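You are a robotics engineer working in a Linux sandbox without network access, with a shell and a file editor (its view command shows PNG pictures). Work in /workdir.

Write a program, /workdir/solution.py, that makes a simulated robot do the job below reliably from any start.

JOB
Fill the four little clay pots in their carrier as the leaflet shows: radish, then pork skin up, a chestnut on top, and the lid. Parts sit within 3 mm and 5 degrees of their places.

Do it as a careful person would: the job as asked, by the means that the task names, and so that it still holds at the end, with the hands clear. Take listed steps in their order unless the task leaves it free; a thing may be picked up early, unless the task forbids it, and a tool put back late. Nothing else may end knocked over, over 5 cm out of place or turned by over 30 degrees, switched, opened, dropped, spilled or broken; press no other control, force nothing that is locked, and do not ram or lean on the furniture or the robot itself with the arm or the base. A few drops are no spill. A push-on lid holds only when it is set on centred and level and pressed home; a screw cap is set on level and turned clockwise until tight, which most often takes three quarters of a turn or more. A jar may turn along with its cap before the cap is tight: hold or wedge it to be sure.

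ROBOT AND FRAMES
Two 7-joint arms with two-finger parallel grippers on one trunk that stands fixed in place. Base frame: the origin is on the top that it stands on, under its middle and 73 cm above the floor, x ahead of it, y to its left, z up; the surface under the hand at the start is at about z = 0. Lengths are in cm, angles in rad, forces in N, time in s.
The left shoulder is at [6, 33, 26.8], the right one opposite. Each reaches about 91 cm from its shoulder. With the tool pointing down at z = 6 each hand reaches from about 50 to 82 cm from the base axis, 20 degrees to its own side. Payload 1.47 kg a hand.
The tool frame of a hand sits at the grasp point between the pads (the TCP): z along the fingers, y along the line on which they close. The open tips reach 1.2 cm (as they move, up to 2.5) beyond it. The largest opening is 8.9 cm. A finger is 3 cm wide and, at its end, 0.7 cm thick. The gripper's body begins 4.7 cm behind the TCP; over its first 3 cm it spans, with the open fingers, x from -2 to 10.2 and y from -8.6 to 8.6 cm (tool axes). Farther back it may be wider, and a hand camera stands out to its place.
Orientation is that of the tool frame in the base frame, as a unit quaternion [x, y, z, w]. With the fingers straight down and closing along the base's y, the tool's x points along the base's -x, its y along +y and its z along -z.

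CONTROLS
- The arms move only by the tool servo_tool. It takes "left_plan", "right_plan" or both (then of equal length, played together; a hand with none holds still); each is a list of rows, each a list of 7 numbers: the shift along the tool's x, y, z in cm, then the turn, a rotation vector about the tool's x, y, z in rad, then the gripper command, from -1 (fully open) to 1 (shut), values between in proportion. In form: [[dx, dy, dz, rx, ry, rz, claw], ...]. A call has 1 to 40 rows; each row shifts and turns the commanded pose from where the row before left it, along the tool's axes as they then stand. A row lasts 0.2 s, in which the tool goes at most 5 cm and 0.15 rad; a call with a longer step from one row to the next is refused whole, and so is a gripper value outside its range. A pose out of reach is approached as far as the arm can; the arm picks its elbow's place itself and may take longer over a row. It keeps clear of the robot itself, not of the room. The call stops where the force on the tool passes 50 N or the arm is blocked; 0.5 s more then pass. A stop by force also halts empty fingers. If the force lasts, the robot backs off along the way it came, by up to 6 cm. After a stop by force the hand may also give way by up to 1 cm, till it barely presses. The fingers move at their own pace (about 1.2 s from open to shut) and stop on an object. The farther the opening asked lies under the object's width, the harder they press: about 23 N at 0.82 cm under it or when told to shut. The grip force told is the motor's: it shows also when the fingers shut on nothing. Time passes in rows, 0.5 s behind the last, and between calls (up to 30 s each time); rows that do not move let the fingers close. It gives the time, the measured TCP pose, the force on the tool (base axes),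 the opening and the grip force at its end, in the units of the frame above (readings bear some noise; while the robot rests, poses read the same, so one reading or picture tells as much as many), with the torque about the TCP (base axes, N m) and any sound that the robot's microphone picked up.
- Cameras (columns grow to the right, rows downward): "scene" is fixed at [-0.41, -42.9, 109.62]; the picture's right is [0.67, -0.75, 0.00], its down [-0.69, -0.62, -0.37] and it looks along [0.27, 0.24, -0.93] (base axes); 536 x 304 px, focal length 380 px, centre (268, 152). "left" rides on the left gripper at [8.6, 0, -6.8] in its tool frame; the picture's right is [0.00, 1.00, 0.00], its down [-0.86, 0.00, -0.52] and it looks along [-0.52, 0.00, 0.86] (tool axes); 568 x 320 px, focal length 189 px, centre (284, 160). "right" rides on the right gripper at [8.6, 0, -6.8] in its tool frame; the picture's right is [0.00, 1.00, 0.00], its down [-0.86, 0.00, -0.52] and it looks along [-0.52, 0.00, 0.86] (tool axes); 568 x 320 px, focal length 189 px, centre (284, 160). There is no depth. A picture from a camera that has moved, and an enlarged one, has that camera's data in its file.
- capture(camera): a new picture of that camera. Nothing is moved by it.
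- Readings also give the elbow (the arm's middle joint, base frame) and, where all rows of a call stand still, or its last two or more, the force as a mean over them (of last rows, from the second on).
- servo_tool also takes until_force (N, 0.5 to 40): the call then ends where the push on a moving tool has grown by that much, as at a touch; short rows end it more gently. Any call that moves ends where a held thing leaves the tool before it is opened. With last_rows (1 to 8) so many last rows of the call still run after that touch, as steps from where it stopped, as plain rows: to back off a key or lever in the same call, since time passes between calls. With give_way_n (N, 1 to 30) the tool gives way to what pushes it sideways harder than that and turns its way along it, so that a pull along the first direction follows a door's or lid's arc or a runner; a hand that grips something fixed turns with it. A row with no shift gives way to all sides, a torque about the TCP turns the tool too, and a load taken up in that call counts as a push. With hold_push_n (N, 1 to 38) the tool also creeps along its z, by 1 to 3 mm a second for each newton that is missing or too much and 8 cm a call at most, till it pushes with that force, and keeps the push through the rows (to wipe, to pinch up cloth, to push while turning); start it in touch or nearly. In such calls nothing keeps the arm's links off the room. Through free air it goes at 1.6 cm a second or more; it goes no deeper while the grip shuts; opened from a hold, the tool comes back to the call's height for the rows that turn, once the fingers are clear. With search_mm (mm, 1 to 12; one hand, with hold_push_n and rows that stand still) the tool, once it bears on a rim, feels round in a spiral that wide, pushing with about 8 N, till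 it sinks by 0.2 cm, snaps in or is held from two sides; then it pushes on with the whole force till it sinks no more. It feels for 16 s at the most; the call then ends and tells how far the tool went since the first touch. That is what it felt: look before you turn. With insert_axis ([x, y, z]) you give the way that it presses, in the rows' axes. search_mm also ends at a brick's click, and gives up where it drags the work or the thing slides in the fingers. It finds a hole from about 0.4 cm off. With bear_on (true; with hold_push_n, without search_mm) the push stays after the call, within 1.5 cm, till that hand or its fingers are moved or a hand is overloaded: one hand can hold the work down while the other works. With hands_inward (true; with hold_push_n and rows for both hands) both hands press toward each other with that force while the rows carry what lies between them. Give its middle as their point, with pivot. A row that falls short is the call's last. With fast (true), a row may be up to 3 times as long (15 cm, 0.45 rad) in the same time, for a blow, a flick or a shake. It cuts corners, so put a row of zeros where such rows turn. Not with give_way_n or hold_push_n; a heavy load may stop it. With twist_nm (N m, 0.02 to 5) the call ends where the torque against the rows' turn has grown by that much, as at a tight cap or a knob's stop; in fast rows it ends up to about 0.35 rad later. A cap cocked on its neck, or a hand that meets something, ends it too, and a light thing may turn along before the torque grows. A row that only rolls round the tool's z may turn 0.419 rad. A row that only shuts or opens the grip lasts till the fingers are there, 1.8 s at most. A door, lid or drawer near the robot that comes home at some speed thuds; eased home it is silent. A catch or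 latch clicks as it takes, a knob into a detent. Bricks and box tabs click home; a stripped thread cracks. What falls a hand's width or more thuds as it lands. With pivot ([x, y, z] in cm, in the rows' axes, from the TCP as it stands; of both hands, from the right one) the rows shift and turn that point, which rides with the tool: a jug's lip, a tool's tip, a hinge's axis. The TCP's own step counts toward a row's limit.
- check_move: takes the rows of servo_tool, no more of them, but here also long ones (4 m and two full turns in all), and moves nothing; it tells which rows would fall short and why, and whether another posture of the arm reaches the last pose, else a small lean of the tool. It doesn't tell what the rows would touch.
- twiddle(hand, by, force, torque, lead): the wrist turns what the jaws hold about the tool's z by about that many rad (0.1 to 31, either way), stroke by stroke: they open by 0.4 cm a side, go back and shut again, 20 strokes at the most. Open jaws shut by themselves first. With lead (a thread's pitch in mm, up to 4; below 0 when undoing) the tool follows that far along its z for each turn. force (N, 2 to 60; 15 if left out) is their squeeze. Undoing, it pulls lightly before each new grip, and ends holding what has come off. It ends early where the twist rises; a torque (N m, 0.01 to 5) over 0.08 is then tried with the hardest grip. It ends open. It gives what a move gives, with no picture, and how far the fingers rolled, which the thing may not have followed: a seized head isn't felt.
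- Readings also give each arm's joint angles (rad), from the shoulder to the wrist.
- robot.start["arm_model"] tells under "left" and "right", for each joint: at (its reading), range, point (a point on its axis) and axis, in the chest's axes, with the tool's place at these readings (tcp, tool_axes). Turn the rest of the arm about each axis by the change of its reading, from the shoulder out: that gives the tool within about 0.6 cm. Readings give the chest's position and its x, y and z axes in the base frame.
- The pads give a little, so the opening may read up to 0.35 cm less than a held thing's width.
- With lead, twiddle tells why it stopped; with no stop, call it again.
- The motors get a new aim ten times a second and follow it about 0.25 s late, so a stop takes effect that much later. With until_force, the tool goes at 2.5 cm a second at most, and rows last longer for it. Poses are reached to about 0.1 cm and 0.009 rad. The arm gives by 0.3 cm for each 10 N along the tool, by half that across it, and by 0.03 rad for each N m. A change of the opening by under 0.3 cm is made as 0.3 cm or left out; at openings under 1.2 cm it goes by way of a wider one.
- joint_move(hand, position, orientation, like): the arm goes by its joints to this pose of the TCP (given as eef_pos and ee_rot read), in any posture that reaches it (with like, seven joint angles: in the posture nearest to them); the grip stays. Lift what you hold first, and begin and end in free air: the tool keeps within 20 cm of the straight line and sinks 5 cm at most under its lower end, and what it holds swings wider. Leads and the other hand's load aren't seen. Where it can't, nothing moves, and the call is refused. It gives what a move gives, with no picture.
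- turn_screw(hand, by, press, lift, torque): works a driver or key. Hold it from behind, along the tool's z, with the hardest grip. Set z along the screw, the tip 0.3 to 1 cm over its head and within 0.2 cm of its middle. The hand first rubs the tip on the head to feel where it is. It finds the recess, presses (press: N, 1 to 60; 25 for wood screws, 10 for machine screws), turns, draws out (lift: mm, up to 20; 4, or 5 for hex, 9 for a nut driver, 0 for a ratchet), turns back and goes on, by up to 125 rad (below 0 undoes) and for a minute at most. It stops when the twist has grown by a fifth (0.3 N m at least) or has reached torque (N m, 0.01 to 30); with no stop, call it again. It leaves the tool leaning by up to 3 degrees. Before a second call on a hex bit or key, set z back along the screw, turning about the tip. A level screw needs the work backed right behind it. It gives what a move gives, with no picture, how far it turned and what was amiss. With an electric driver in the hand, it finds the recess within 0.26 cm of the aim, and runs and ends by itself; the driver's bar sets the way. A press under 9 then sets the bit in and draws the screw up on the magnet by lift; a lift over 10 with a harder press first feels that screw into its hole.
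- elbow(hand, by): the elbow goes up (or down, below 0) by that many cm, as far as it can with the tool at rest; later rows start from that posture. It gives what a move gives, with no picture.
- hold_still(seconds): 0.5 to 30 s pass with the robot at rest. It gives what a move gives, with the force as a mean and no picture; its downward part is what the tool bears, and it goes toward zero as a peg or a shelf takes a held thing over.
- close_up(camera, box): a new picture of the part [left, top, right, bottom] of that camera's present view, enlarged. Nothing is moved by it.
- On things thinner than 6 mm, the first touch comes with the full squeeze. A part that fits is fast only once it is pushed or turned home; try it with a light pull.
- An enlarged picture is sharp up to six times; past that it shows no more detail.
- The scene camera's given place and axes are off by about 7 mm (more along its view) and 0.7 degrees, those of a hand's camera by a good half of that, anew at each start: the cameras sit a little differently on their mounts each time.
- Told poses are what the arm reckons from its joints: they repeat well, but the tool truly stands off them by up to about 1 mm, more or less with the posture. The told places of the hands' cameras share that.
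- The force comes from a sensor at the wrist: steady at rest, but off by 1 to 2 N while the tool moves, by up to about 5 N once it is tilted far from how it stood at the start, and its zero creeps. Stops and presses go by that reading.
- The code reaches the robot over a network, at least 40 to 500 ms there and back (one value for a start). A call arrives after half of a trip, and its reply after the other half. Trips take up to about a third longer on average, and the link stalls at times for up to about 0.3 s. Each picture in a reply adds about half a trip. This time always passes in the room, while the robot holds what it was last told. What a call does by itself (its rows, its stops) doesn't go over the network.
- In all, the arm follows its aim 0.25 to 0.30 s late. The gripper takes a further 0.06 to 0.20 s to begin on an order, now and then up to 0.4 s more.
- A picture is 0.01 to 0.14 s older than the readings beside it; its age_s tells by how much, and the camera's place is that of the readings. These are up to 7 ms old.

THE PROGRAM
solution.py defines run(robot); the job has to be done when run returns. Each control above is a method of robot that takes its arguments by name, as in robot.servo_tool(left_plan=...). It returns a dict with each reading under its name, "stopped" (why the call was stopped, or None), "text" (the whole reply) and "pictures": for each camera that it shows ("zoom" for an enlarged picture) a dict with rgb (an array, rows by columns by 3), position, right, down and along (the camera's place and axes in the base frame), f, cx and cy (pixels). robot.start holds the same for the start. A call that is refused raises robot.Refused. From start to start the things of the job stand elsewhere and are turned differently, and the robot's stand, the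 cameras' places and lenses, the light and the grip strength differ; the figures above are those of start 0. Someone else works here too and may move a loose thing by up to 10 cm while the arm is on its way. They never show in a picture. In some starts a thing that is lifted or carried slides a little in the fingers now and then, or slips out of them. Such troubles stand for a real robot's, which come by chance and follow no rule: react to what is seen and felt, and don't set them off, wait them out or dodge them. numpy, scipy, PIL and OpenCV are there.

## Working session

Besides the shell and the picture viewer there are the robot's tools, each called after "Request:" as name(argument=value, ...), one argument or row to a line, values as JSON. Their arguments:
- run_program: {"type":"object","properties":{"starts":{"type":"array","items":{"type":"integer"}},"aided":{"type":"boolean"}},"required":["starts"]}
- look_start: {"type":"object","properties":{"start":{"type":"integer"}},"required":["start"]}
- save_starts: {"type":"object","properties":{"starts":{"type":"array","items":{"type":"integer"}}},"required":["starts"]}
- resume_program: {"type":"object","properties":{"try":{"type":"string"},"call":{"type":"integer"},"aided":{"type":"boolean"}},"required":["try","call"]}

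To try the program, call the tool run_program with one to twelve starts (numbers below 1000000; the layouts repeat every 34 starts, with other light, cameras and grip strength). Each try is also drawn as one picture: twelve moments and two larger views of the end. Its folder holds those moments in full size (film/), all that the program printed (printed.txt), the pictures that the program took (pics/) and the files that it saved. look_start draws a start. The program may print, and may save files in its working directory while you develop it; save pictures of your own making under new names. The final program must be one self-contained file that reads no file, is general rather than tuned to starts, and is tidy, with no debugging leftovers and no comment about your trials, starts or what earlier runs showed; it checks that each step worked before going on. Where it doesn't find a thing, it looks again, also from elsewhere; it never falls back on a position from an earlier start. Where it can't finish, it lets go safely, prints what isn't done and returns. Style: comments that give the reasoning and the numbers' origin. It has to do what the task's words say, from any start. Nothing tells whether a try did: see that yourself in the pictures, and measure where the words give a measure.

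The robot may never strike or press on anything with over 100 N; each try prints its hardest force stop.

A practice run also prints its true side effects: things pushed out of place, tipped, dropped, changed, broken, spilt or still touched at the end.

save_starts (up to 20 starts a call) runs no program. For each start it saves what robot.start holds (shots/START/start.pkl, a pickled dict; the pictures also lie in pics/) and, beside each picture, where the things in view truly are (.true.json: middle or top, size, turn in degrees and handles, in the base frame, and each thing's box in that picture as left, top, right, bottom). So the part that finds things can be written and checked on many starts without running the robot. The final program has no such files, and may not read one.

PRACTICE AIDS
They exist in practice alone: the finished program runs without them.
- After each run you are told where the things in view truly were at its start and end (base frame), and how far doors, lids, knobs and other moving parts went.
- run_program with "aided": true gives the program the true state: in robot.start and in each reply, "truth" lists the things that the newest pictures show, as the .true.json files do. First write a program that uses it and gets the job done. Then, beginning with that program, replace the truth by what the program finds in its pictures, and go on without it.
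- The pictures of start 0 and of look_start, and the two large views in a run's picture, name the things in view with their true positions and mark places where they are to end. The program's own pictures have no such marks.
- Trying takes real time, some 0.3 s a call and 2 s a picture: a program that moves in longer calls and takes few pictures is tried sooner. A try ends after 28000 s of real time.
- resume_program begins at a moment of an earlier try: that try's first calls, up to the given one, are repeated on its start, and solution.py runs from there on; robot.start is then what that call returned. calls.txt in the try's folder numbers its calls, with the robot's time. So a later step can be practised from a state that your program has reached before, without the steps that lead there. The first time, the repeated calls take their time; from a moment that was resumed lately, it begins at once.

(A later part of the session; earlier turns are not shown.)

```bash
cd /workdir/dev; cat src/c_motion.py
```

```text
# ---------------------------------------------------------------- moving

DOWN = np.diag([-1.0, 1.0, -1.0])
GAP = 1.6           # to keep above things: on the move, the hand sags by up to half of this
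WALL = 14.0         # the window sill begins this far behind the leaflet's foot


def pointing(heading, pitch=0.0):
    """Tool axes: fingers down, the camera looking along `heading`, the fingers leaning that way."""
    return about_z(heading) @ DOWN @ turn((0, -pitch, 0))


def heading_of(T):
    return yaw_of(T[:3, :3] @ DOWN)


def skin(body, spacing):
    """Points spread over the faces of a convex body."""
    found = []
    for corners in body[ConvexHull(body).simplices]:
        n = int(norm(corners - np.roll(corners, 1, 0)).max() / spacing) + 1
        shares = grid(range(n + 1), range(n + 1)) / n
        shares = shares[shares.sum(1) < 1.001]
        found.append(corners[0] + shares @ (corners[1:] - corners[0]))
    points = np.vstack(found)
    return points[np.unique(np.round(points / spacing * 1.5), axis=0, return_index=True)[1]]


@lru_cache(maxsize=None)
def hand_skin(width):
    bodies = hand_bodies(width)
    return np.vstack(bodies + [skin(b, 0.8 if b[:, 2].max() > 0 else 2.0) for b in bodies])


@lru_cache(maxsize=None)
def kind_skin(kind):
    return np.vstack([kind.points] + [skin(solid, 1.0) for solid in kind.solids])


@lru_cache(maxsize=None)
def kind_faces(kind):
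    return [ConvexHull(solid).equations for solid in kind.solids]


def goes_round(kind, grip, hold):
    """Whether the hand, coming along its fingers, gets to this hold touching only with its pads."""
    clouds = [hand_skin(grip.opening) - (0, 0, back) for back in (0, 1, 2, 3)]
    points = apply(hold, np.vstack(clouds + [hand_skin(round(grip.width + 0.8, 1))]))
    points = points[norm(points - kind.middle) < 7]
    return not any(((points @ faces[:, :3].T + faces[:, 3]).max(1) < 0.2).any()
                   for faces in kind_faces(kind))


class Terrain:
    """A height map of all that the hand must stay above."""
    CELL, CORNER, SHAPE = 0.2, np.array([-30.0, -110.0]), (600, 1100)
    TALL = 200

    def __init__(self, things, leaflet, bases):
        self.heights, self.grown = np.zeros(self.SHAPE, np.float32), {}
        self.mouths = [t.T[:2, 3] for t in things if t.kind is POT]
        x = self.CORNER[0] + self.CELL * np.arange(self.SHAPE[0])[:, None]
        y = self.CORNER[1] + self.CELL * np.arange(self.SHAPE[1])[None]
        solids = [apply(t.T, solid) for t in things for solid in t.kind.solids]
        for solid in sorted(solids, key=lambda s: s[:, 2].max()):
            cells = np.round((solid[:, :2] - self.CORNER) / self.CELL).astype(np.int32)
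            cv2.fillConvexPoly(self.heights, cv2.convexHull(cells[:, ::-1].copy()),
                               float(solid[:, 2].max()))
        behind, beside = x - leaflet[0], abs(y - leaflet[1]) - LEAFLET_HALF
        slope = np.clip((behind + 0.4) / LEAFLET_RUN, 0, LEAFLET_TOP + 1) * (beside < 0.6)
        self.heights = np.maximum(self.heights, slope + self.TALL * (behind > WALL)).astype("f4")
        for base in bases:      # the arms' feet are 6.3 in radius
            self.heights[np.hypot(x - base[0], y - base[1]) < 6.8] = self.TALL

    def under(self, points, margin):
        """The greatest height within `margin` of each point."""
        if margin not in self.grown:
            size = 2 * round(margin / self.CELL) + 1
            disc = cv2.getStructuringElement(cv2.MORPH_ELLIPSE, (size, size))
            self.grown[margin] = cv2.dilate(self.heights, disc)
        cells = np.round((points[..., :2] - self.CORNER) / self.CELL).astype(int)
        cells = np.clip(cells, 0, np.array(self.SHAPE) - 1)
        return self.grown[margin][cells[..., 0], cells[..., 1]]

    def overlap(self, poses, cloud, margin, floor=0.0):
        """How far each pose has to rise for the cloud to be clear (below 0: its room to sink)."""
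        points = cloud @ np.swapaxes(poses[..., :3, :3], -1, -2) + poses[..., None, :3, 3]
        return (np.maximum(self.under(points, margin), floor) - points[..., 2]).max(-1)


class Arm:
    """One arm: where it can go, and smooth moves that end where they should."""

    def __init__(self, robot, side):
        self.robot, self.side = robot, side
        model = robot.start["arm_model"][side]
        self.shoulder = np.array(model["point"][0]) + robot.start["chest position"]
        self.sense = -np.sign(model["axis"][0][2])      # of the last joint against the heading
        self.opening = 8.9
        self.load = None            # what it holds, in the tool frame
        self.grip = None            # and how
        self.lost = None            # what has just slipped out, where it was at that moment
        self.mount = np.zeros(6)    # its camera's error in place and turn
        self.wood = None            # the top's colour as its camera shows it
        self.saw_carrier = None     # where it found the carrier while it measured `mount`
        self.read(robot.start)
        picture = robot.start["pictures"][side]
        self.eye = inverse(self.T) @ View(picture, self.mount, 0).told
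        self.lens = picture["f"], np.array([picture["cx"], picture["cy"]])

    def read(self, reply, aim=None):
        def reading(name):
            return reply[f"{self.side}_{name}"]

        self.T = pose(reading("eef_pos"), Rotation.from_quat(reading("ee_rot")).as_matrix())
        self.width, self.pinch = reading("width"), reading("finger_force")
        self.joints, self.elbow = np.array(reading("joint angles")), np.array(reading("elbow"))
        # Rows go on from the pose last commanded, which the arm holds to about 0.5 mm.
        self.aim = self.T
        if aim is not None:
            off, twist = aim[:3, 3] - self.T[:3, 3], turn_vector(self.T[:3, :3].T @ aim[:3, :3])
            self.aim = pose(self.T[:3, 3] + off * 0.06 / max(norm(off), 0.06),
                            self.T[:3, :3] @ turn(twist * 0.005 / max(norm(twist), 0.005)))

    # The wrist lies 24.7 behind the TCP, and the forearm ends 7.6 beside it.  Upper arm and
    # forearm span 64.9 when straight and 13.1 when folded; a little less with the elbow swung out.
    # The last joint cannot turn the heading through the arm's own bearing.

    def wrist(self, T):
        return T[..., :3, 3] - 24.7 * T[..., :3, 2] - self.shoulder

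    def bearing(self, points):
        return np.arctan2(points[..., 1] - self.shoulder[1], points[..., 0] - self.shoulder[0])

    def twist(self, T):
        x, y, _ = self.wrist(T)
        return (heading_of(T) - np.arctan2(y, x)) % (2 * PI)

    def span(self, T):
        wrist = self.wrist(T)
        along = np.sum(wrist * T[..., :3, 2], -1)
        return np.hypot(np.sqrt(np.maximum(norm(wrist) ** 2 - along ** 2, 0)) - 7.6, along)

    def cramp(self, T):
        """By how much a pose is too near for the arm to take it with its elbow up."""
        return np.maximum(np.maximum(15 - self.span(T), 19 - norm(self.wrist(T)[..., :2])), 0)

    def strain(self, T):
        """A cost for poses near the limits, where a small error may make them impossible."""
        return 0.9 * self.cramp(T) + 6 * max(abs(self.twist(T) - PI) - (PI - 0.6), 0)

    def in_range(self, poses):
        return np.all((self.cramp(poses) < 5) & (self.span(poses) < 63.3))

    def reaches(self, T):
        return self.in_range(T) and abs(self.twist(T) - PI) < PI - 0.3

    def present_twist(self):
        roll = PI + self.sense * self.joints[6]
        return roll + wrap(self.twist(self.aim) - roll)

    def cloud(self):
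        points = hand_skin(round(self.width, 1))
        if self.load:
            points = np.vstack([points, apply(self.load.T, kind_skin(self.load.kind))])
        return points

    def curve(self, start, twist, goal, via):
        """Poses from start to goal, bent toward `via`, the wrist turning within its range."""
        ends = np.array([start, goal])
        wrists = self.wrist(ends)
        bearings = self.bearing(ends[:, :3, 3])
        offsets = (twist, self.twist(goal)) + wrap(np.arctan2(wrists[:, 1], wrists[:, 0]) - bearings)
        a, b = ends[:, :3, 3]
        via = np.r_[via, (a[2] + b[2]) / 2]
        lean, last = (about_z(-heading_of(T)) @ T[:3, :3] for T in ends)
        tipping = turn_vector(lean.T @ last)
        count = int(max((norm(via - a) + norm(b - via)) / 0.8,
                        np.hypot(np.ptp(offsets), norm(tipping)) / 0.08)) + 4
        t = np.linspace(0, 1, count)[:, None]
        places = (1 - t) ** 2 * a + 2 * t * (1 - t) * via + t ** 2 * b
        headings = self.bearing(places) + offsets[0] + (offsets[1] - offsets[0]) * t[:, 0]
        poses = np.tile(np.eye(4), (count, 1, 1))
        poses[:, :3, :3] = turn(headings[:, None] * (0, 0, 1)) @ lean @ turn(t * tipping)
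        poses[:, :3, 3] = places
        return poses

    def crossing(self, start, twist, goal, terrain):
        """The best path from above the start to above the goal, or None.

        A load travels just above what lies in its way, and round tall things where it can,
        so that it has not far to fall.  The empty hand keeps well clear of everything."""
        cloud, middle = self.cloud(), (start[:2, 3] + goal[:2, 3]) / 2
        spread = np.linspace(-36, 36, 9) if apart(start, goal) > 3 else [0]
        vias = sorted(middle + grid(spread, spread), key=lambda via: norm(via - middle))
        for margin, gap in ((0.8, GAP) if self.load else (1.4, GAP + 0.6), (0.2, GAP)):
            best, least = None, np.inf
            for via in vias:
                path = self.curve(start, twist, goal, via)
                along = np.r_[0, np.cumsum(norm(np.diff(path[:, :2, 3], axis=0)))]
                if along[-1] > least or not self.in_range(path):
                    continue
                z = path[:, 2, 3].copy()
                need = z + terrain.overlap(path, cloud, margin, RIM) + gap
                # A hand that is within the margin of something tall has only to get away from it.
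                leaving = np.cumprod(need > Terrain.TALL / 2).astype(bool) & (along < 4)
                need[leaving] = z[leaving]
                if self.load:
                    z[1:-1] = z.min()
                    need = np.maximum(need, z)
                # No dips between obstacles.  The arm cuts corners by up to a row's length,
                # so each climb ends 3 cm early, and none is steeper than 45 degrees.
                need = np.minimum(np.maximum.accumulate(need),
                                  np.maximum.accumulate(need[::-1])[::-1])
                need = (need - np.maximum(abs(along - along[:, None]) - 3, 0)).max(1)
                path[:, 2, 3] = np.maximum(z, need)
                toll = 1 + 3 * self.cramp(path) + (path[:, 2, 3] - z) * (0.4 if self.load else 0.05)
                if self.load:
                    toll += self.hazard(path, terrain)
                cost = np.sum(toll[1:] * np.diff(along))
                if cost < least and path[:, 2, 3].max() < 50 and self.in_range(path):
                    best, least = path, cost
            if best is not None:
                return best
        return None

    def route(self, stops, terrain):
        """Legs (up, across, ..., down) that pass over these poses and end at the last, or None."""
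        start, twist, legs = self.aim, self.present_twist(), [[self.aim]]
        for goal in stops:
            path = self.crossing(start, twist, goal, terrain)
            if path is None:
                return None
            legs += [np.array([legs[-1][-1], path[0]]), path]
            start, twist = goal, self.twist(goal)
        return legs[1:] + [np.array([legs[-1][-1], stops[-1]])]

    def stops(self, goal, detour):
        """Between the mast and the arms' feet there is no room to turn.  Detour 1 leaves and
        enters there straight from ahead; detour 2 also passes well in front of the shoulder."""
        def in_the_open(T, twist):
            out = pose(np.maximum(T[:3, 3], (27, -np.inf, 0)), T[:3, :3])
            twist += wrap(self.twist(out) - twist)
            out[:3, :3] = about_z(np.clip(twist, 0.5, 2 * PI - 0.5) - twist) @ out[:3, :3]
            return [out] * bool(T[0, 3] < 25)

        if detour == 0:
            return [goal]
        height = max(self.aim[2, 3], goal[2, 3])
        hub = pose((self.shoulder[0] + 32, self.shoulder[1], height),
                   pointing((self.present_twist() + self.twist(goal)) / 2))
        return in_the_open(self.aim, self.present_twist()) + [hub] * (detour == 2) \
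            + in_the_open(goal, self.twist(goal)) + [goal]

    def hazard(self, path, terrain):
        """A load is kept from over other pots, and from other people's things at both sides."""
        places = (path @ self.load.T)[:, :2, 3]
        ends = places[[0, -1]]
        toll = np.maximum(abs(places[:, 1] - ends[:, 1].mean()) - np.ptp(ends[:, 1]) / 2 - 6, 0)
        for mouth in terrain.mouths:
            if norm(ends - mouth).min() > 3:
                toll += 4 * (norm(places - mouth) < 5.5)
        return toll

    def rows(self, poses):
        claw = float(np.clip(1 - self.opening / 4.45, -1, 1))
        steps = [inverse(a) @ b for a, b in zip([self.aim] + list(poses), poses)]
        return [[*map(float, s[:3, 3]), *map(float, turn_vector(s[:3, :3])), claw] for s in steps]

    def allows(self, legs, then):
        """Whether the arm itself says that it can follow these legs, and then go on to some poses."""
        # A call takes 40 rows: up to 4 crossings of 8, 5 steps up or down, and 3 more poses.
        poses = [leg[i] for leg in legs for i in np.unique(np.linspace(0, len(leg) - 1, 9).astype(int))[1:]]
        try:
            reply = self.robot.check_move(**{f"{self.side}_plan": self.rows(poses + then)})
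        except self.robot.Refused:
            return False
        return "every row is in reach" in reply["text"]

    def play(self, poses, **stops):
        """One call.  Gives the reason if it was stopped; a load that has gone is a setback."""
        reply = self.robot.servo_tool(**{f"{self.side}_plan": self.rows(poses)}, **stops)
        self.read(reply, None if reply["stopped"] else poses[-1])
        if self.load and not self.holds():
            print("slip at", np.round(apply(self.T, self.load.middle), 1), self.width, self.pinch, reply["stopped"])  # DBG
            self.lost, self.load = self.carried(), None
            raise Setback(f"the {self.lost.kind.name} slipped out of the fingers")
        return reply["stopped"]

    def holds(self):
        # The motor also tells a force when the fingers are shut on nothing.
        return self.pinch > 1.5 and self.width > 0.6 * self.grip.width

    def carried(self):
        return Thing(self.load.kind, self.T @ self.load.T, self.load.score)

    def follow(self, legs):
        """Goes along the legs, easing in and out of each: 5 cm and 0.15 rad a row at most."""
        speed, call = 3.0 if self.load else 4.7, []
        for leg in legs:
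            steps = [inverse(a) @ b for a, b in zip(leg, leg[1:])]
            turns = np.array([turn_vector(step[:3, :3]) for step in steps])
            shifts = np.array([step[:3, 3] for step in steps])
            effort = np.r_[0, np.cumsum(np.maximum(norm(shifts) / speed, norm(turns) / 0.14))]
            if effort[-1] < 0.004:
                continue
            parts = int(effort[-1] / 24) + 1
            count = int(1.5 * effort[-1] / parts) + 2
            for part in range(parts):
                t = np.arange(1, count + 1) / count
                at = np.interp((part + t * t * (3 - 2 * t)) / parts * effort[-1],
                               effort, np.arange(len(leg)))
                k = np.minimum(at.astype(int), len(steps) - 1)
                piece = [leg[i] @ pose(s * shifts[i], turn(s * turns[i])) for i, s in zip(k, at - k)]
                if len(call) + count >= 40:
                    self.run(call)
                    call = []
                call += piece + piece[-1:]      # one row at rest: the arm follows a row late
        if call:
            self.run(call)

    def run(self, poses):
        stopped = self.play(poses)
        if stopped or norm(self.T[:3, 3] - poses[-1][:3, 3]) > 0.6:
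            raise Setback(f"the {self.side} arm did not get there ({stopped})")

    def straight(self, goal):
        self.follow([np.array([self.aim, goal])])

    def back_off(self, goal):
        """Goes straight toward the goal, as far as the arm can."""
        try:
            self.straight(goal)
        except Setback as setback:
            print("Held up:", setback)

    def swung(self):
        """Turns of the wrist and poses near the foot swing the elbow aside, and there it stays."""
        forward = about_z(self.bearing(self.wrist(self.T) + self.shoulder))
        return abs((self.elbow - self.shoulder) @ forward[:, 1]) > 11 and self.span(self.T) > 15

    def attempt(self, ways, terrain):
        """A way is a list of poses.  Goes to the beginning of the first way that the arm
        can follow to its end, and gives that way, or None."""
        for detour in range(3):
            for way in ways[:6 if detour else 16]:
                stops = self.stops(way[0], detour)
                legs = len(stops) > bool(detour) and self.route(stops, terrain)
                if legs and self.allows(legs, way[1:]):
                    print("detour", detour) if detour else 0  # DBG
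                    self.follow(legs)
                    return way
        return None

    def stand_aside(self, bearing, terrain):
        """Goes out to the arm's own side, 45 from the shoulder, where the upper arm stands
        upright, and there brings the joints back to their plain posture."""
        bearing *= np.sign(self.shoulder[1])
        place = self.shoulder * (1, 1, 0) + about_z(bearing) @ (45, 0, 34)
        twists = np.clip(self.present_twist(), 1, 2 * PI - 1), PI
        if not self.attempt([[pose(place, pointing(bearing + t))] for t in twists], terrain):
            return False
        plain = np.array([-self.sense * bearing, 0, 0, 1.8, 0, 1.4,
                          self.sense * (self.twist(self.T) - PI)])
        print("aside", self.side, "%.1f" % bearing, np.round(self.joints, 1))  # DBG
        for share in (1, 0.5, 1):       # a long way round may have to be made in two goes
            if abs(plain - self.joints)[:3].max() < 0.3:
                break
            like = self.joints + share * (plain - self.joints)
            with suppress(self.robot.Refused):
                self.read(self.robot.joint_move(
                    hand=self.side, position=self.T[:3, 3].tolist(), like=like.tolist(),
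                    orientation=Rotation.from_matrix(self.T[:3, :3]).as_quat().tolist()))
        print("   now", np.round(self.joints, 1))  # DBG
        return True

    def travel(self, ways, terrain):
        """`attempt`, with an empty hand also after putting the arm's posture right."""
        if self.load or not ways:
            return self.attempt(ways, terrain)
        if self.swung():
            self.read(self.robot.elbow(hand=self.side, by=40), self.aim)
        if self.swung():
            self.stand_aside(0.9, terrain)
        way = self.attempt(ways, terrain)
        if way is None and abs(self.joints[2]) > 0.8 and self.stand_aside(0.9, terrain):
            way = self.attempt(ways, terrain)
        return way

    def feel(self, goal, step, force):
        """Goes straight to the goal in short rows; true if it touched something on the way."""
        start = self.aim
        shift, twist = goal[:3, 3] - start[:3, 3], turn_vector(start[:3, :3].T @ goal[:3, :3])
        count = min(int(max(norm(shift) / step, norm(twist) / 0.05)) + 1, 40)
        poses = [pose(start[:3, 3] + t * shift, start[:3, :3] @ turn(t * twist))
                 for t in np.arange(1, count + 1) / count]
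        touched = bool(self.play(poses, until_force=force))
        if not touched and norm(self.T[:3, 3] - goal[:3, 3]) > 0.6:
            raise Setback(f"the {self.side} arm fell short")
        return touched

    def jaws(self, opening):
        self.opening = opening
        self.play([self.aim])

    def grasp(self, grip):
        """Shuts the jaws by the least steps that they make, till they hold."""
        self.grip = grip
        for step in range(3):
            self.jaws(max(grip.squeeze - 0.3 * step, 0))
            if self.pinch > 2.8:
                break
        return self.holds() and abs(self.width - grip.width) < 0.35

    def snap(self, point=None, radius=None):
        """A picture: the whole view, or enlarged so as to show `radius` round a point."""
        if point is None:
            picture = self.robot.capture(camera=self.side)["pictures"][self.side]
        else:
            focal, centre = self.lens
            around = apply(inverse(self.T @ self.eye), point) + ring(radius, 0, 4)
            pixels = centre + focal * around[:, :2] / np.maximum(around[:, 2:], 1)
            half = np.clip((np.ptp(pixels, axis=0) / 2 / centre).max(), 1 / 6, 1) * centre
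            middle = np.clip((pixels.max(0) + pixels.min(0)) / 2, half, 2 * centre - half)
            box = [int(round(v)) for v in (*(middle - half), *(middle + half))]
            picture = self.robot.close_up(camera=self.side, box=box)["pictures"]["zoom"]
        if self.wood is None:
            self.wood = wood_tones(View(picture, self.mount, 0))
        hand = [apply(self.T, body) for body in hand_bodies(self.width)[:6]]
        return View(picture, self.mount, self.wood, hand)
```

```bash
cd /workdir/dev; sed -n 1,450p src/d_job.py
```

```text
# ---------------------------------------------------------------- the job

# Ways to look at a thing: (pitch of the hand, angle of the line of sight from the fingers' axis).
# The fingers hide what lies beyond 0.6, and the picture ends at -0.16.
FROM_ABOVE = [(-0.3, 0.33), (0, 0.25), (0.3, 0.25)]
ASLANT = [(0, 0.54), (0.3, 0.45), (-0.3, 0.58)]
HEADINGS = np.arange(24) * PI / 12

# Where an arm looks for parts: ahead of the carrier's middle, and out to the arm's own side.
LOOKOUTS = [(10, 20), (-7, 30), (8, 42), (-12, 10), (14, 0), (-10, -12), (8, -25)]

# Leaning farther than this, the hand's housing or its camera would come down on the top.
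LEANS = -1.05, 0.6

# The job allows 0.3 and 5 degrees; the pictures measure to about 0.08 and 1 degree.
SHIFT_LIMIT, TURN_LIMIT = 0.2, np.radians(3.3)


class Job:
    def __init__(self, robot):
        self.robot = robot
        self.arms = {side: Arm(robot, side) for side in ("left", "right")}
        self.arm = self.arms["right"]
        self.carrier = None
        self.leaflet = None                     # the middle of its foot
        self.loose = []                         # the parts that are not in place
        self.stacks = [[] for _ in RECESSES]    # those that are, from the pot up
        self.unchecked = []                     # recesses whose top part has to be looked at
        self.measured = set()                   # (side, recess) where that arm knows the pot
        self.corrections = Counter()            # by (kind, recess)
        self.duds = []                          # loose parts with which nothing could be done
        self.mishaps = []                       # parts as they were last seen before going astray
        self.leads = []                         # those of them that have yet to be followed up
        self.origin = None                      # the hand's pose when it took its load
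        self.doubt = False                      # whether the carrier may have been moved
        self.alarms = set()                     # (kind, recess) for which that was thought before
        self.kind = POT                         # what is being put in
        self.swap_arms = False                  # whether the less handy arm has to do it

    # ---- what is where

    def things(self):
        placed = list(itertools.chain(*self.stacks))
        return [self.carrier] * bool(self.carrier) + placed + self.loose

    def terrain(self, without=()):
        # Till the leaflet has been found, the hands only go back, away from it.
        leaflet = (90, 0) if self.leaflet is None else self.leaflet
        return Terrain([t for t in self.things() if t not in without], leaflet,
                       [arm.shoulder for arm in self.arms.values()] + [(0, 0)])

    def masks(self, views, thing):
        others = self.things() + ([self.arm.carried()] if self.arm.load else [])
        return [view.free_of(others, thing) for view in views]

    def surface(self, places, views):
        """Height of what a thing would lie on at these places: top, tray, carrier or recess."""
        around = np.zeros(len(places))
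        for view in views:
            pixels = view.project(places[:, None] * (1, 1, 0) + ring(2.7, TRAY, 8))
            around = np.maximum(around, sample(view.colours["tray"], pixels).mean(1))
        local = apply(inverse(self.carrier.T), places)[:, :2]
        sunk = norm(local[:, None] - RECESSES[:, :2]).min(1) < 2.0
        return np.where(abs(local).max(1) < 10.6, 2.0 - sunk, TRAY * (around > 0.35))

    def target(self, kind, recess):
        """Where a part belongs.  A pot has 0.27 of play in its recess: the lid has to follow
        it, and the food goes halfway, so that it is central to both."""
        T = self.carrier.T @ pose(RECESSES[recess])
        if kind is not POT:
            T[:2, 3] += (self.stacks[recess][0].T - T)[:2, 3] * (1 if kind is LID else 0.5)
        T[2, 3] = kind.seat
        return T

    def waiting(self, kind):
        """The recesses where this kind of part comes next."""
        return [i for i, stack in enumerate(self.stacks) if len(stack) == STEPS.index(kind)]

    def next_kind(self):
        return next((kind for kind in STEPS if self.waiting(kind)), None)

    def lose(self, thing):
        self.mishaps.append(thing)
        self.leads.append(thing)

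    def failures(self, thing):
        return sum(d.kind is thing.kind and apart(d.T, thing.T) < 1.5 for d in self.duds)

    def astray(self, thing):
        """Whether a part lies where one of its kind may have fallen."""
        return any(m.kind is thing.kind and apart(m.T, thing.T) < 18 for m in self.mishaps)

    # ---- looking

    def camera_poses(self, point, ways, distance, headings=None):
        """Hand poses that see the point from this far, the handiest first."""
        arm, terrain, cloud, found = self.arm, self.terrain(), hand_skin(8.9), []
        if headings is None:
            headings = np.r_[heading_of(arm.aim), HEADINGS]
        for (rank, (pitch, angle)), heading in itertools.product(enumerate(ways), headings):
            R = pointing(heading, pitch)
            sight = np.array([-np.sin(angle), 0, np.cos(angle)])
            for back in (0, 3, 6, 10):
                T = pose(point - R @ (arm.eye[:3, 3] + (distance + back) * sight), R)
                if arm.reaches(T) and not arm.cramp(T) and terrain.overlap(T, cloud, 1.4, RIM) < -GAP:
                    line = point - np.arange(5, distance)[:, None] * (R @ sight)
                    hidden = (terrain.under(line, 0.2) > line[:, 2]).any()
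                    swing = abs(arm.twist(T) - arm.present_twist())
                    found.append((swing + 2 * rank + back / 3 + 3 * hidden, T))
                    break
        return cheapest_first(found)

    def view_from(self, poses, point=None, radius=None):
        """A list of one picture, from the first of these poses that works; else an empty one."""
        if self.arm.travel([[T] for T in poses], self.terrain()) is None:
            return []
        if self.arm.opening < 8.9:
            self.arm.jaws(8.9)
        return [self.arm.snap(point, radius)]

    def look(self, thing, *ways_in_turn, spare=1.0):
        """Enlarged pictures of a thing, one for each list of ways."""
        kind, views = thing.kind, []
        for ways in ways_in_turn:
            views += self.view_from(self.camera_poses(thing.middle, ways, 13 + kind.radius),
                                    thing.middle, norm(kind.points - kind.middle).max() + spare)
        if not views:
            raise OutOfReach(f"found no way to look at the {kind.name}")
        return views

    def wide_view(self, point, distance=38):
        ways = [(-0.3, 0.4), (0, 0.4), (0.3, 0.4)]
        return self.view_from(self.camera_poses(np.r_[point[:2], 0], ways, distance))

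    def fit_carrier(self, views):
        masks = self.masks(views, self.carrier)
        return fit(self.carrier, views, masks, ON_A_SURFACE, (0.6, 0.4, 0.3))

    def carrier_stays(self, views):
        """In place, 0.55 to 0.9 of the outline of carrier and pots lies on edges in the
        pictures; a centimetre or more away, 0.2 to 0.4 of it does."""
        seen = [fit(thing, views, self.masks(views, thing), IN_PLACE, (0.3, 0.15))
                for thing in [self.carrier] + [stack[0] for stack in self.stacks if stack]]
        print("stays %.2f" % (sum(t.score * t.extent for t in seen) / max(sum(t.extent for t in seen), 1)))  # DBG
        return sum((thing.score - 0.47) * thing.extent for thing in seen) > 0

    def spot_carrier(self, views, centre, yaw):
        """Searches these pictures for the carrier, within 25 cm and 45 degrees of a guess."""
        probes = carrier_probes([bool(stack) for stack in self.stacks])
        far, near = np.arange(-25, 25, 0.7), np.arange(-1, 1.1, 0.25)
        wide = grid(centre[0] + far[abs(far) < 16], centre[1] + far, yaw + np.arange(-6, 7) * 0.12)
        (x, y, yaw), _ = best_placing(views, probes, wide)
        (x, y, yaw), value = best_placing(views, probes, grid(x + near, y + near, yaw + near / 10))
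        print("carrier", np.round([x, y, np.degrees(yaw), value], 2))  # DBG
        if value > 0.6:
            self.move_carrier(pose((x, y, 0), about_z(yaw)))
            self.move_carrier(self.fit_carrier(views).T)
        return value > 0.6

    def check_carrier(self):
        """Finds the carrier, wherever it may have been moved to, and measures it anew."""
        old, views = self.carrier.T, []
        for aside in (0, 12, -12):
            views += self.wide_view(old[:2, 3] + (0, aside))
            if not views:
                continue
            if self.carrier_stays(views) or self.spot_carrier(views, old[:2, 3], yaw_of(old)):
                self.detect(views)
                seen = self.fit_carrier(self.look(self.carrier, FROM_ABOVE, ASLANT))
                print("carrier anew", show(seen), "moved %.2f" % apart(seen.T, old))  # DBG
                moved = apart(seen.T, old) > 0.1 or abs(wrap(yaw_of(seen.T) - yaw_of(old))) > 0.01
                self.move_carrier(seen.T if moved else old)
                self.measured.clear()
                self.doubt = seen.score < 0.4
                if not self.doubt:
                    return
        raise Setback("the carrier is not in sight")

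    def move_carrier(self, T):
        """What stands in the carrier moves with it."""
        T = pose(T[:3, 3] * (1, 1, 0), about_z(yaw_of(T)))
        for thing in itertools.chain(*self.stacks):
            thing.T = T @ inverse(self.carrier.T) @ thing.T
        self.carrier = Thing(CARRIER, T)

    def spot_leaflet(self, views):
        """From above the fingers hide its ends, so it is also looked at from the front."""
        x, y = self.carrier.T[:2, 3]
        for aside in (-8, 8):
            poses = self.camera_poses(np.array([x + 20, y + aside, 0]), [(0.5, 0.25), (0.3, 0.3)], 42,
                                      (0.1, -0.2, 0.4))
            views = views + self.view_from(poses)
        near = grid(np.arange(x + 8, x + 40, 0.4), np.arange(y - 25, y + 25, 0.5), (0,))
        (x, y, _), value = best_placing(views, leaflet_probes(), near)
        print("leaflet", np.round([x, y, value], 2))  # DBG
        if value > 0.9:
            self.leaflet = (x, y)
        return value > 0.9

    def detect(self, views, wanted=None):
        """Brings the list of loose parts up to date, as far as these pictures show them."""
        if not views:
            return
        x, y = self.leaflet
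        places = grid(np.arange(-8, x + WALL, 0.5), np.arange(y - 65, y + 60, 0.5), (0,))
        places = places[(places[:, 0] < x - 1) | (abs(places[:, 1] - y) > LEAFLET_HALF + 1)]
        masks = [view.free.copy() for view in views]
        for view, free in zip(views, masks):
            view.paint(free, on_leaflet((-LEAFLET_HALF, LEAFLET_HALF), (0, LEAFLET_TOP)) + (x, y, 0), 0.8)
            for thing in itertools.chain(*self.stacks):
                view.paint(free, apply(thing.T, thing.kind.points), 0.2)
        found = []
        for kind in STEPS:
            if all(len(stack) > STEPS.index(kind) for stack in self.stacks):
                continue
            hint = np.zeros(len(places), bool)
            for view, free in zip(views, masks):
                pixels = view.project(places + kind.middle + (0, 0, TRAY))
                hint |= view.sees(pixels, free) & (sample(view.colours[kind.colour], pixels) > 0.6)
            spots = places[hint]
            if len(spots) == 0:
                continue
            spots[:, 2] = self.surface(spots, views)
            attitudes = [about_z(yaw_of(self.carrier.T))]
            if kind is wanted and any(m.kind is kind for m in self.mishaps):    # it may be on its side
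                attitudes += [about_z(k * PI / 4) @ turn((PI / 2, 0, 0)) for k in range(4)]
            for rank, R in enumerate(attitudes):
                origins = spots - R @ kind.middle * (1, 1, 0) - (0, 0, (kind.points @ R[2]).min())
                values = match_views(kind, R, origins, views, masks)[0] - 0.1 * bool(rank)
                while values.max() > 0.4:
                    k = values.argmax()
                    found.append(Thing(kind, pose(origins[k], R), values[k]))
                    values[norm(spots - spots[k]) < 1.5 * kind.radius] = 0
        kept, steps = [], (-0.7, 0, 0.7)
        for old in self.loose:
            clear = [np.minimum(a, b) for a, b in zip(masks, self.masks(views, old))]
            near = old.T[:3, 3] + grid(steps, steps, (0,))
            values, shown = match_views(old.kind, old.T[:3, :3], near, views, clear)
            if shown.min() < 0.8:
                kept.append(old)
            elif values.max() > 0.4:
                old.score = (old.score + values.max()) / 2
                kept.append(old)
            elif self.promise(old) > 1.05:
                self.mishaps.append(old)        # someone has moved it

        def rank(thing):
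            """Big parts explain their pixels first: a bit of a lid looks much like pork."""
            return thing.score + 0.1 * thing.kind.radius + 0.15 * (thing in kept) \
                + 0.25 * (thing.kind is wanted)

        self.loose = []
        pots = [stack[0] for stack in self.stacks if stack]
        for thing in sorted(kept + found, key=rank, reverse=True):
            if any(apart(thing.T, t.T) < 0.75 * (thing.kind.radius + t.kind.radius)
                   for t in self.loose + pots):
                continue
            value, _ = match_views(thing.kind, thing.T[:3, :3], thing.T[None, :3, 3], views, masks)
            if thing in kept or value[0] > 0.4:
                self.loose.append(thing)
                for view, free in zip(views, masks):
                    view.paint(free, apply(thing.T, thing.kind.points), 0.3)

    def lookouts(self):
        side = np.sign(self.arm.shoulder[1])
        return self.carrier.T[:2, 3] + np.array(LOOKOUTS) * (1, side)

    # ---- getting ready

    def park(self):
        """The arm swings out and back: only then is its shoulder's housing clear of the work."""
        terrain = self.terrain()
        if not any([self.arm.stand_aside(bearing, terrain) for bearing in (1.2, 2.2)]):
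            raise Setback(f"could not park the {self.arm.side} arm")

    def take_arm(self, side):
        old, new = self.arm, self.arms[side]
        if new is not old:
            self.park()
            self.arm = new
            # Each arm reckons its place up to 1 mm off, so each goes by its own measurement.
            if old.saw_carrier is not None and new.saw_carrier is not None:
                bias = new.saw_carrier - old.saw_carrier
                self.move_carrier(pose(bias * (norm(bias) < 0.3)) @ self.carrier.T)

    def find_station(self):
        """The hands go up and back, where nothing stands, and the left one looks ahead."""
        for arm in (self.arms["right"], self.arms["left"]):
            x, y, _ = arm.aim[:3, 3]
            arm.back_off(pose((min(x, 38), y, 33), arm.aim[:3, :3]))
        self.take_arm("left")
        views = []
        for y in (-5, -17, 10):
            self.arm.wood = None
            views += self.view_from(self.camera_poses(np.array([30, y, 0]), [(-0.2, 0.4)], 42, (0.1, 0.5)))
            # Of the carrier's four equal turns, the leaflet's has the ears running left to right.
            if views and self.spot_carrier(views, (30, y), -PI / 2) and self.spot_leaflet(views):
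                return self.detect(views)
        raise Setback("the carrier and the leaflet are not in sight")

    def calibrate(self):
        """Six looks at the empty carrier, from three sides and two heights, off its middle."""
        arm, views = self.arm, []
        if arm.wood is None:
            self.detect(self.wide_view(self.carrier.T[:2, 3] + (0, -10)))
        centre = self.carrier.T[:3, 3] + (0, 0, 2)
        stations = [(1.3, 30, 0.5, 8), (3.1, 30, 0.35, -8), (4.9, 30, 0.5, 7),
                    (4.9, 22, 0.4, -5), (3.1, 22, 0.45, 5), (1.3, 22, 0.4, -5)]
        for twist, distance, angle, aside in stations[::1 if arm.present_twist() < PI else -1]:
            heading = arm.bearing(centre) + twist
            point = centre + about_z(heading) @ (0, aside, 0)
            poses = self.camera_poses(point, [(0, angle)], distance, heading + np.array([0, 0.5, -0.5]))
            views += self.view_from(poses, centre, 10)
        if len(views) < 4:
            raise Setback("could not get round the carrier")
        mount, T, share = fit_mount(views, self.carrier)
        print("mount", arm.side, np.round(mount, 4), np.round(T[:2, 3], 2), np.degrees(yaw_of(T)), share)  # DBG
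        if share < 0.85:
            self.doubt = True
            raise Setback("the pictures of the carrier do not agree")
        arm.mount, arm.saw_carrier = mount, T[:3, 3]
        self.move_carrier(T)
        self.detect([view for spot in self.lookouts()[:2] for view in self.wide_view(spot, 40)])

    # ---- taking a part

    def promise(self, thing):
        """Other people's things can look like a part, but lie far out, and not on a tray."""
        likely = self.astray(thing) or (abs(thing.T[2, 3] - TRAY) < 0.25) == (thing.kind in FOOD)
        return thing.score - 0.004 * apart(thing.T, self.carrier.T) + 0.5 * likely \
            - 0.4 * self.failures(thing)

    def choose(self, kind):
        """Of as many likely parts as are still needed, the nearest."""
        found = sorted((t for t in self.loose if t.kind is kind), key=self.promise, reverse=True)
        found = [t for t in found[:len(self.waiting(kind))]
                 if self.promise(t) > min(0.8, self.promise(found[0]) - 0.01)]
        return min(found, key=lambda t: apart(t.T, self.carrier.T), default=None)

    def find_part(self, kind):
        """A loose part of this kind as it lies now; looks all round if none is likely."""
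        guess, centre = self.choose(kind), self.carrier.T[:2, 3]
        views = self.wide_view(centre if guess is None else (centre + guess.T[:2, 3]) / 2, 34)
        if not (views and self.carrier_stays(views)):
            self.check_carrier()
        self.detect(views)
        for spot in self.lookouts():
            guess = self.choose(kind)
            if guess and self.promise(guess) > 0.8:
                break
            self.detect(self.wide_view(spot, 30), kind)
        guess = self.choose(kind)
        if guess is None or self.promise(guess) < 0.8:
            for mishap in self.mishaps[::-1]:
                if mishap.kind is kind and self.failures(mishap) < 2:
                    self.duds.append(mishap)
                    self.leads.append(mishap)
                    raise Setback(f"a {kind.name} is still lost")
        if guess is None:
            raise OutOfReach(f"no {kind.name} is in sight")
        return guess

    def examine(self, guess):
        """The exact pose of a loose part, and the close pictures that show it."""
        kind = guess.kind
        if tilt_of(guess.T) > 0.12:
            self.lose(guess)
            raise Setback(f"the {kind.name} does not stand upright")
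        views = self.look(guess, FROM_ABOVE, ASLANT, spare=2.2 if kind is CHESTNUT else 1)
        thing = locate(guess, views, self.masks(views, guess))
        print("examine", show(guess), show(thing))  # DBG
        self.loose.remove(guess)
        floor = self.surface(thing.T[None, :3, 3], views)[0]
        print("   skin %.2f" % skin_side(thing, views) if kind is PORK else "  ", "match %.2f floor %.2f" % (match_views(kind, thing.T[:3, :3], thing.T[None, :3, 3], views)[0][0], thing.T[2, 3] - floor))  # DBG
        if thing.score < kind.sure or kind is PORK and skin_side(thing, views) < 0:
            if self.promise(guess) > 1.05 or self.astray(guess) and not self.failures(guess):
                self.lose(guess)
            raise Setback(f"the {kind.name} does not lie as it seemed to")
        if abs(thing.T[2, 3] - floor) < 0.25:
            thing.T[2, 3] = floor
        self.loose.append(thing)
        return thing, views

    def room(self, T, width, terrain):
        """The widest margin that the hand keeps all round at this pose; 0 if it does not fit."""
        if not self.arm.reaches(T):
            return 0
        return next((m for m in (1.4, 0.6, 0.2) if terrain.overlap(T, hand_skin(width), m) < 0), 0)

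    def set_downs(self, held, target, terrain, twist):
        """(cost, hand pose) for each way to put a thing, held like this, on its target."""
        arm, kind, found = self.arm, held.kind, []
        if kind.period:
            turns = np.arange(0, 2 * PI - 0.1, kind.period)
        else:
            headings = np.r_[HEADINGS, arm.bearing(target[:3, 3]) + twist]
            turns = headings - heading_of(inverse(held.T)) - yaw_of(target)
        for angle in turns:
            T = target @ pose(R=about_z(angle)) @ inverse(held.T)
            room = self.room(T, kind.grips[0].release, terrain)
            if room:
                found.append((0.5 * abs(arm.twist(T) - twist) + 0.3 / room + arm.strain(T), T))
        return found

    def grasps(self, thing, recess, views):
        """Ways (above, round it) to take a thing so that it can be put in its place, best first."""
        arm, kind, grip, found = self.arm, thing.kind, thing.kind.grips[0], []
        stack, target = self.stacks[recess], self.target(kind, recess)
        terrain = self.terrain([thing] + (stack if apart(thing.T, target) < 1.5 else []))
        at_target = self.terrain([thing] + stack)
        # Leaning the fingers takes the wrist out from the arm's foot.  A pot's bore allows little.
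        for pitch in (0, 0.12, -0.12) if kind in FOOD else (0, 0.3, -0.3, 0.55, -0.55):
            for yaw in grip.yaws:
                hold = grip.hold(yaw, pitch)
                T = thing.T @ hold
                room = self.room(T, grip.opening, terrain)
                ways = room and self.set_downs(Thing(kind, inverse(hold)), target, at_target, arm.twist(T))
                if not ways:
                    continue
                cost = 0.3 * abs(arm.twist(T) - arm.present_twist()) + 0.3 / room + arm.strain(T) \
                    + min(cost for cost, _ in ways) + abs(pitch) * (14 if kind in FOOD else 6)
                if kind is POT:
                    cost += abs(wrap(np.radians(yaw), PI))
                if kind is CHESTNUT:    # the tips go below the tray's rim: best along the tray
                    corners = apply(T, grid((-2, 2), (-3.3, 3.3), (2,)))
                    cost -= 3 * np.mean([sample(v.colours["tray"], v.project(corners)) for v in views])
                rise = pose(thing.T[:3, 2] * (kind.height - grip.touch + grip.depth + 3.3))
                found.append((cost, [rise @ T, T]))
            if len(found) >= 4 and min(cost for cost, _ in found) < 2.5:
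                break
        return cheapest_first(found)

    def pick(self, thing, grip, ways):
        arm, kind = self.arm, thing.kind
        arm.opening = grip.opening
        way = arm.travel(ways, self.terrain())
        if way is None:
            raise OutOfReach(f"found no way to take the {kind.name}")
        hover, grasp = way
        if abs(arm.width - grip.opening) > 0.3:
            arm.jaws(grip.opening)
        if arm.feel(grasp, 0.5, 3):
            short, back = norm(arm.T[:3, 3] - grasp[:3, 3]), (hover - grasp)[:3, 3]
            print("touch at pick", np.round(arm.T[:3, 3] - grasp[:3, 3], 2))  # DBG
            if short > 0.45:
                arm.back_off(hover)
                raise Setback(f"the fingers met something on their way to the {kind.name}")
            arm.straight(pose(back * (short + 0.12) / norm(back)) @ grasp)    # a rim: grip higher
```

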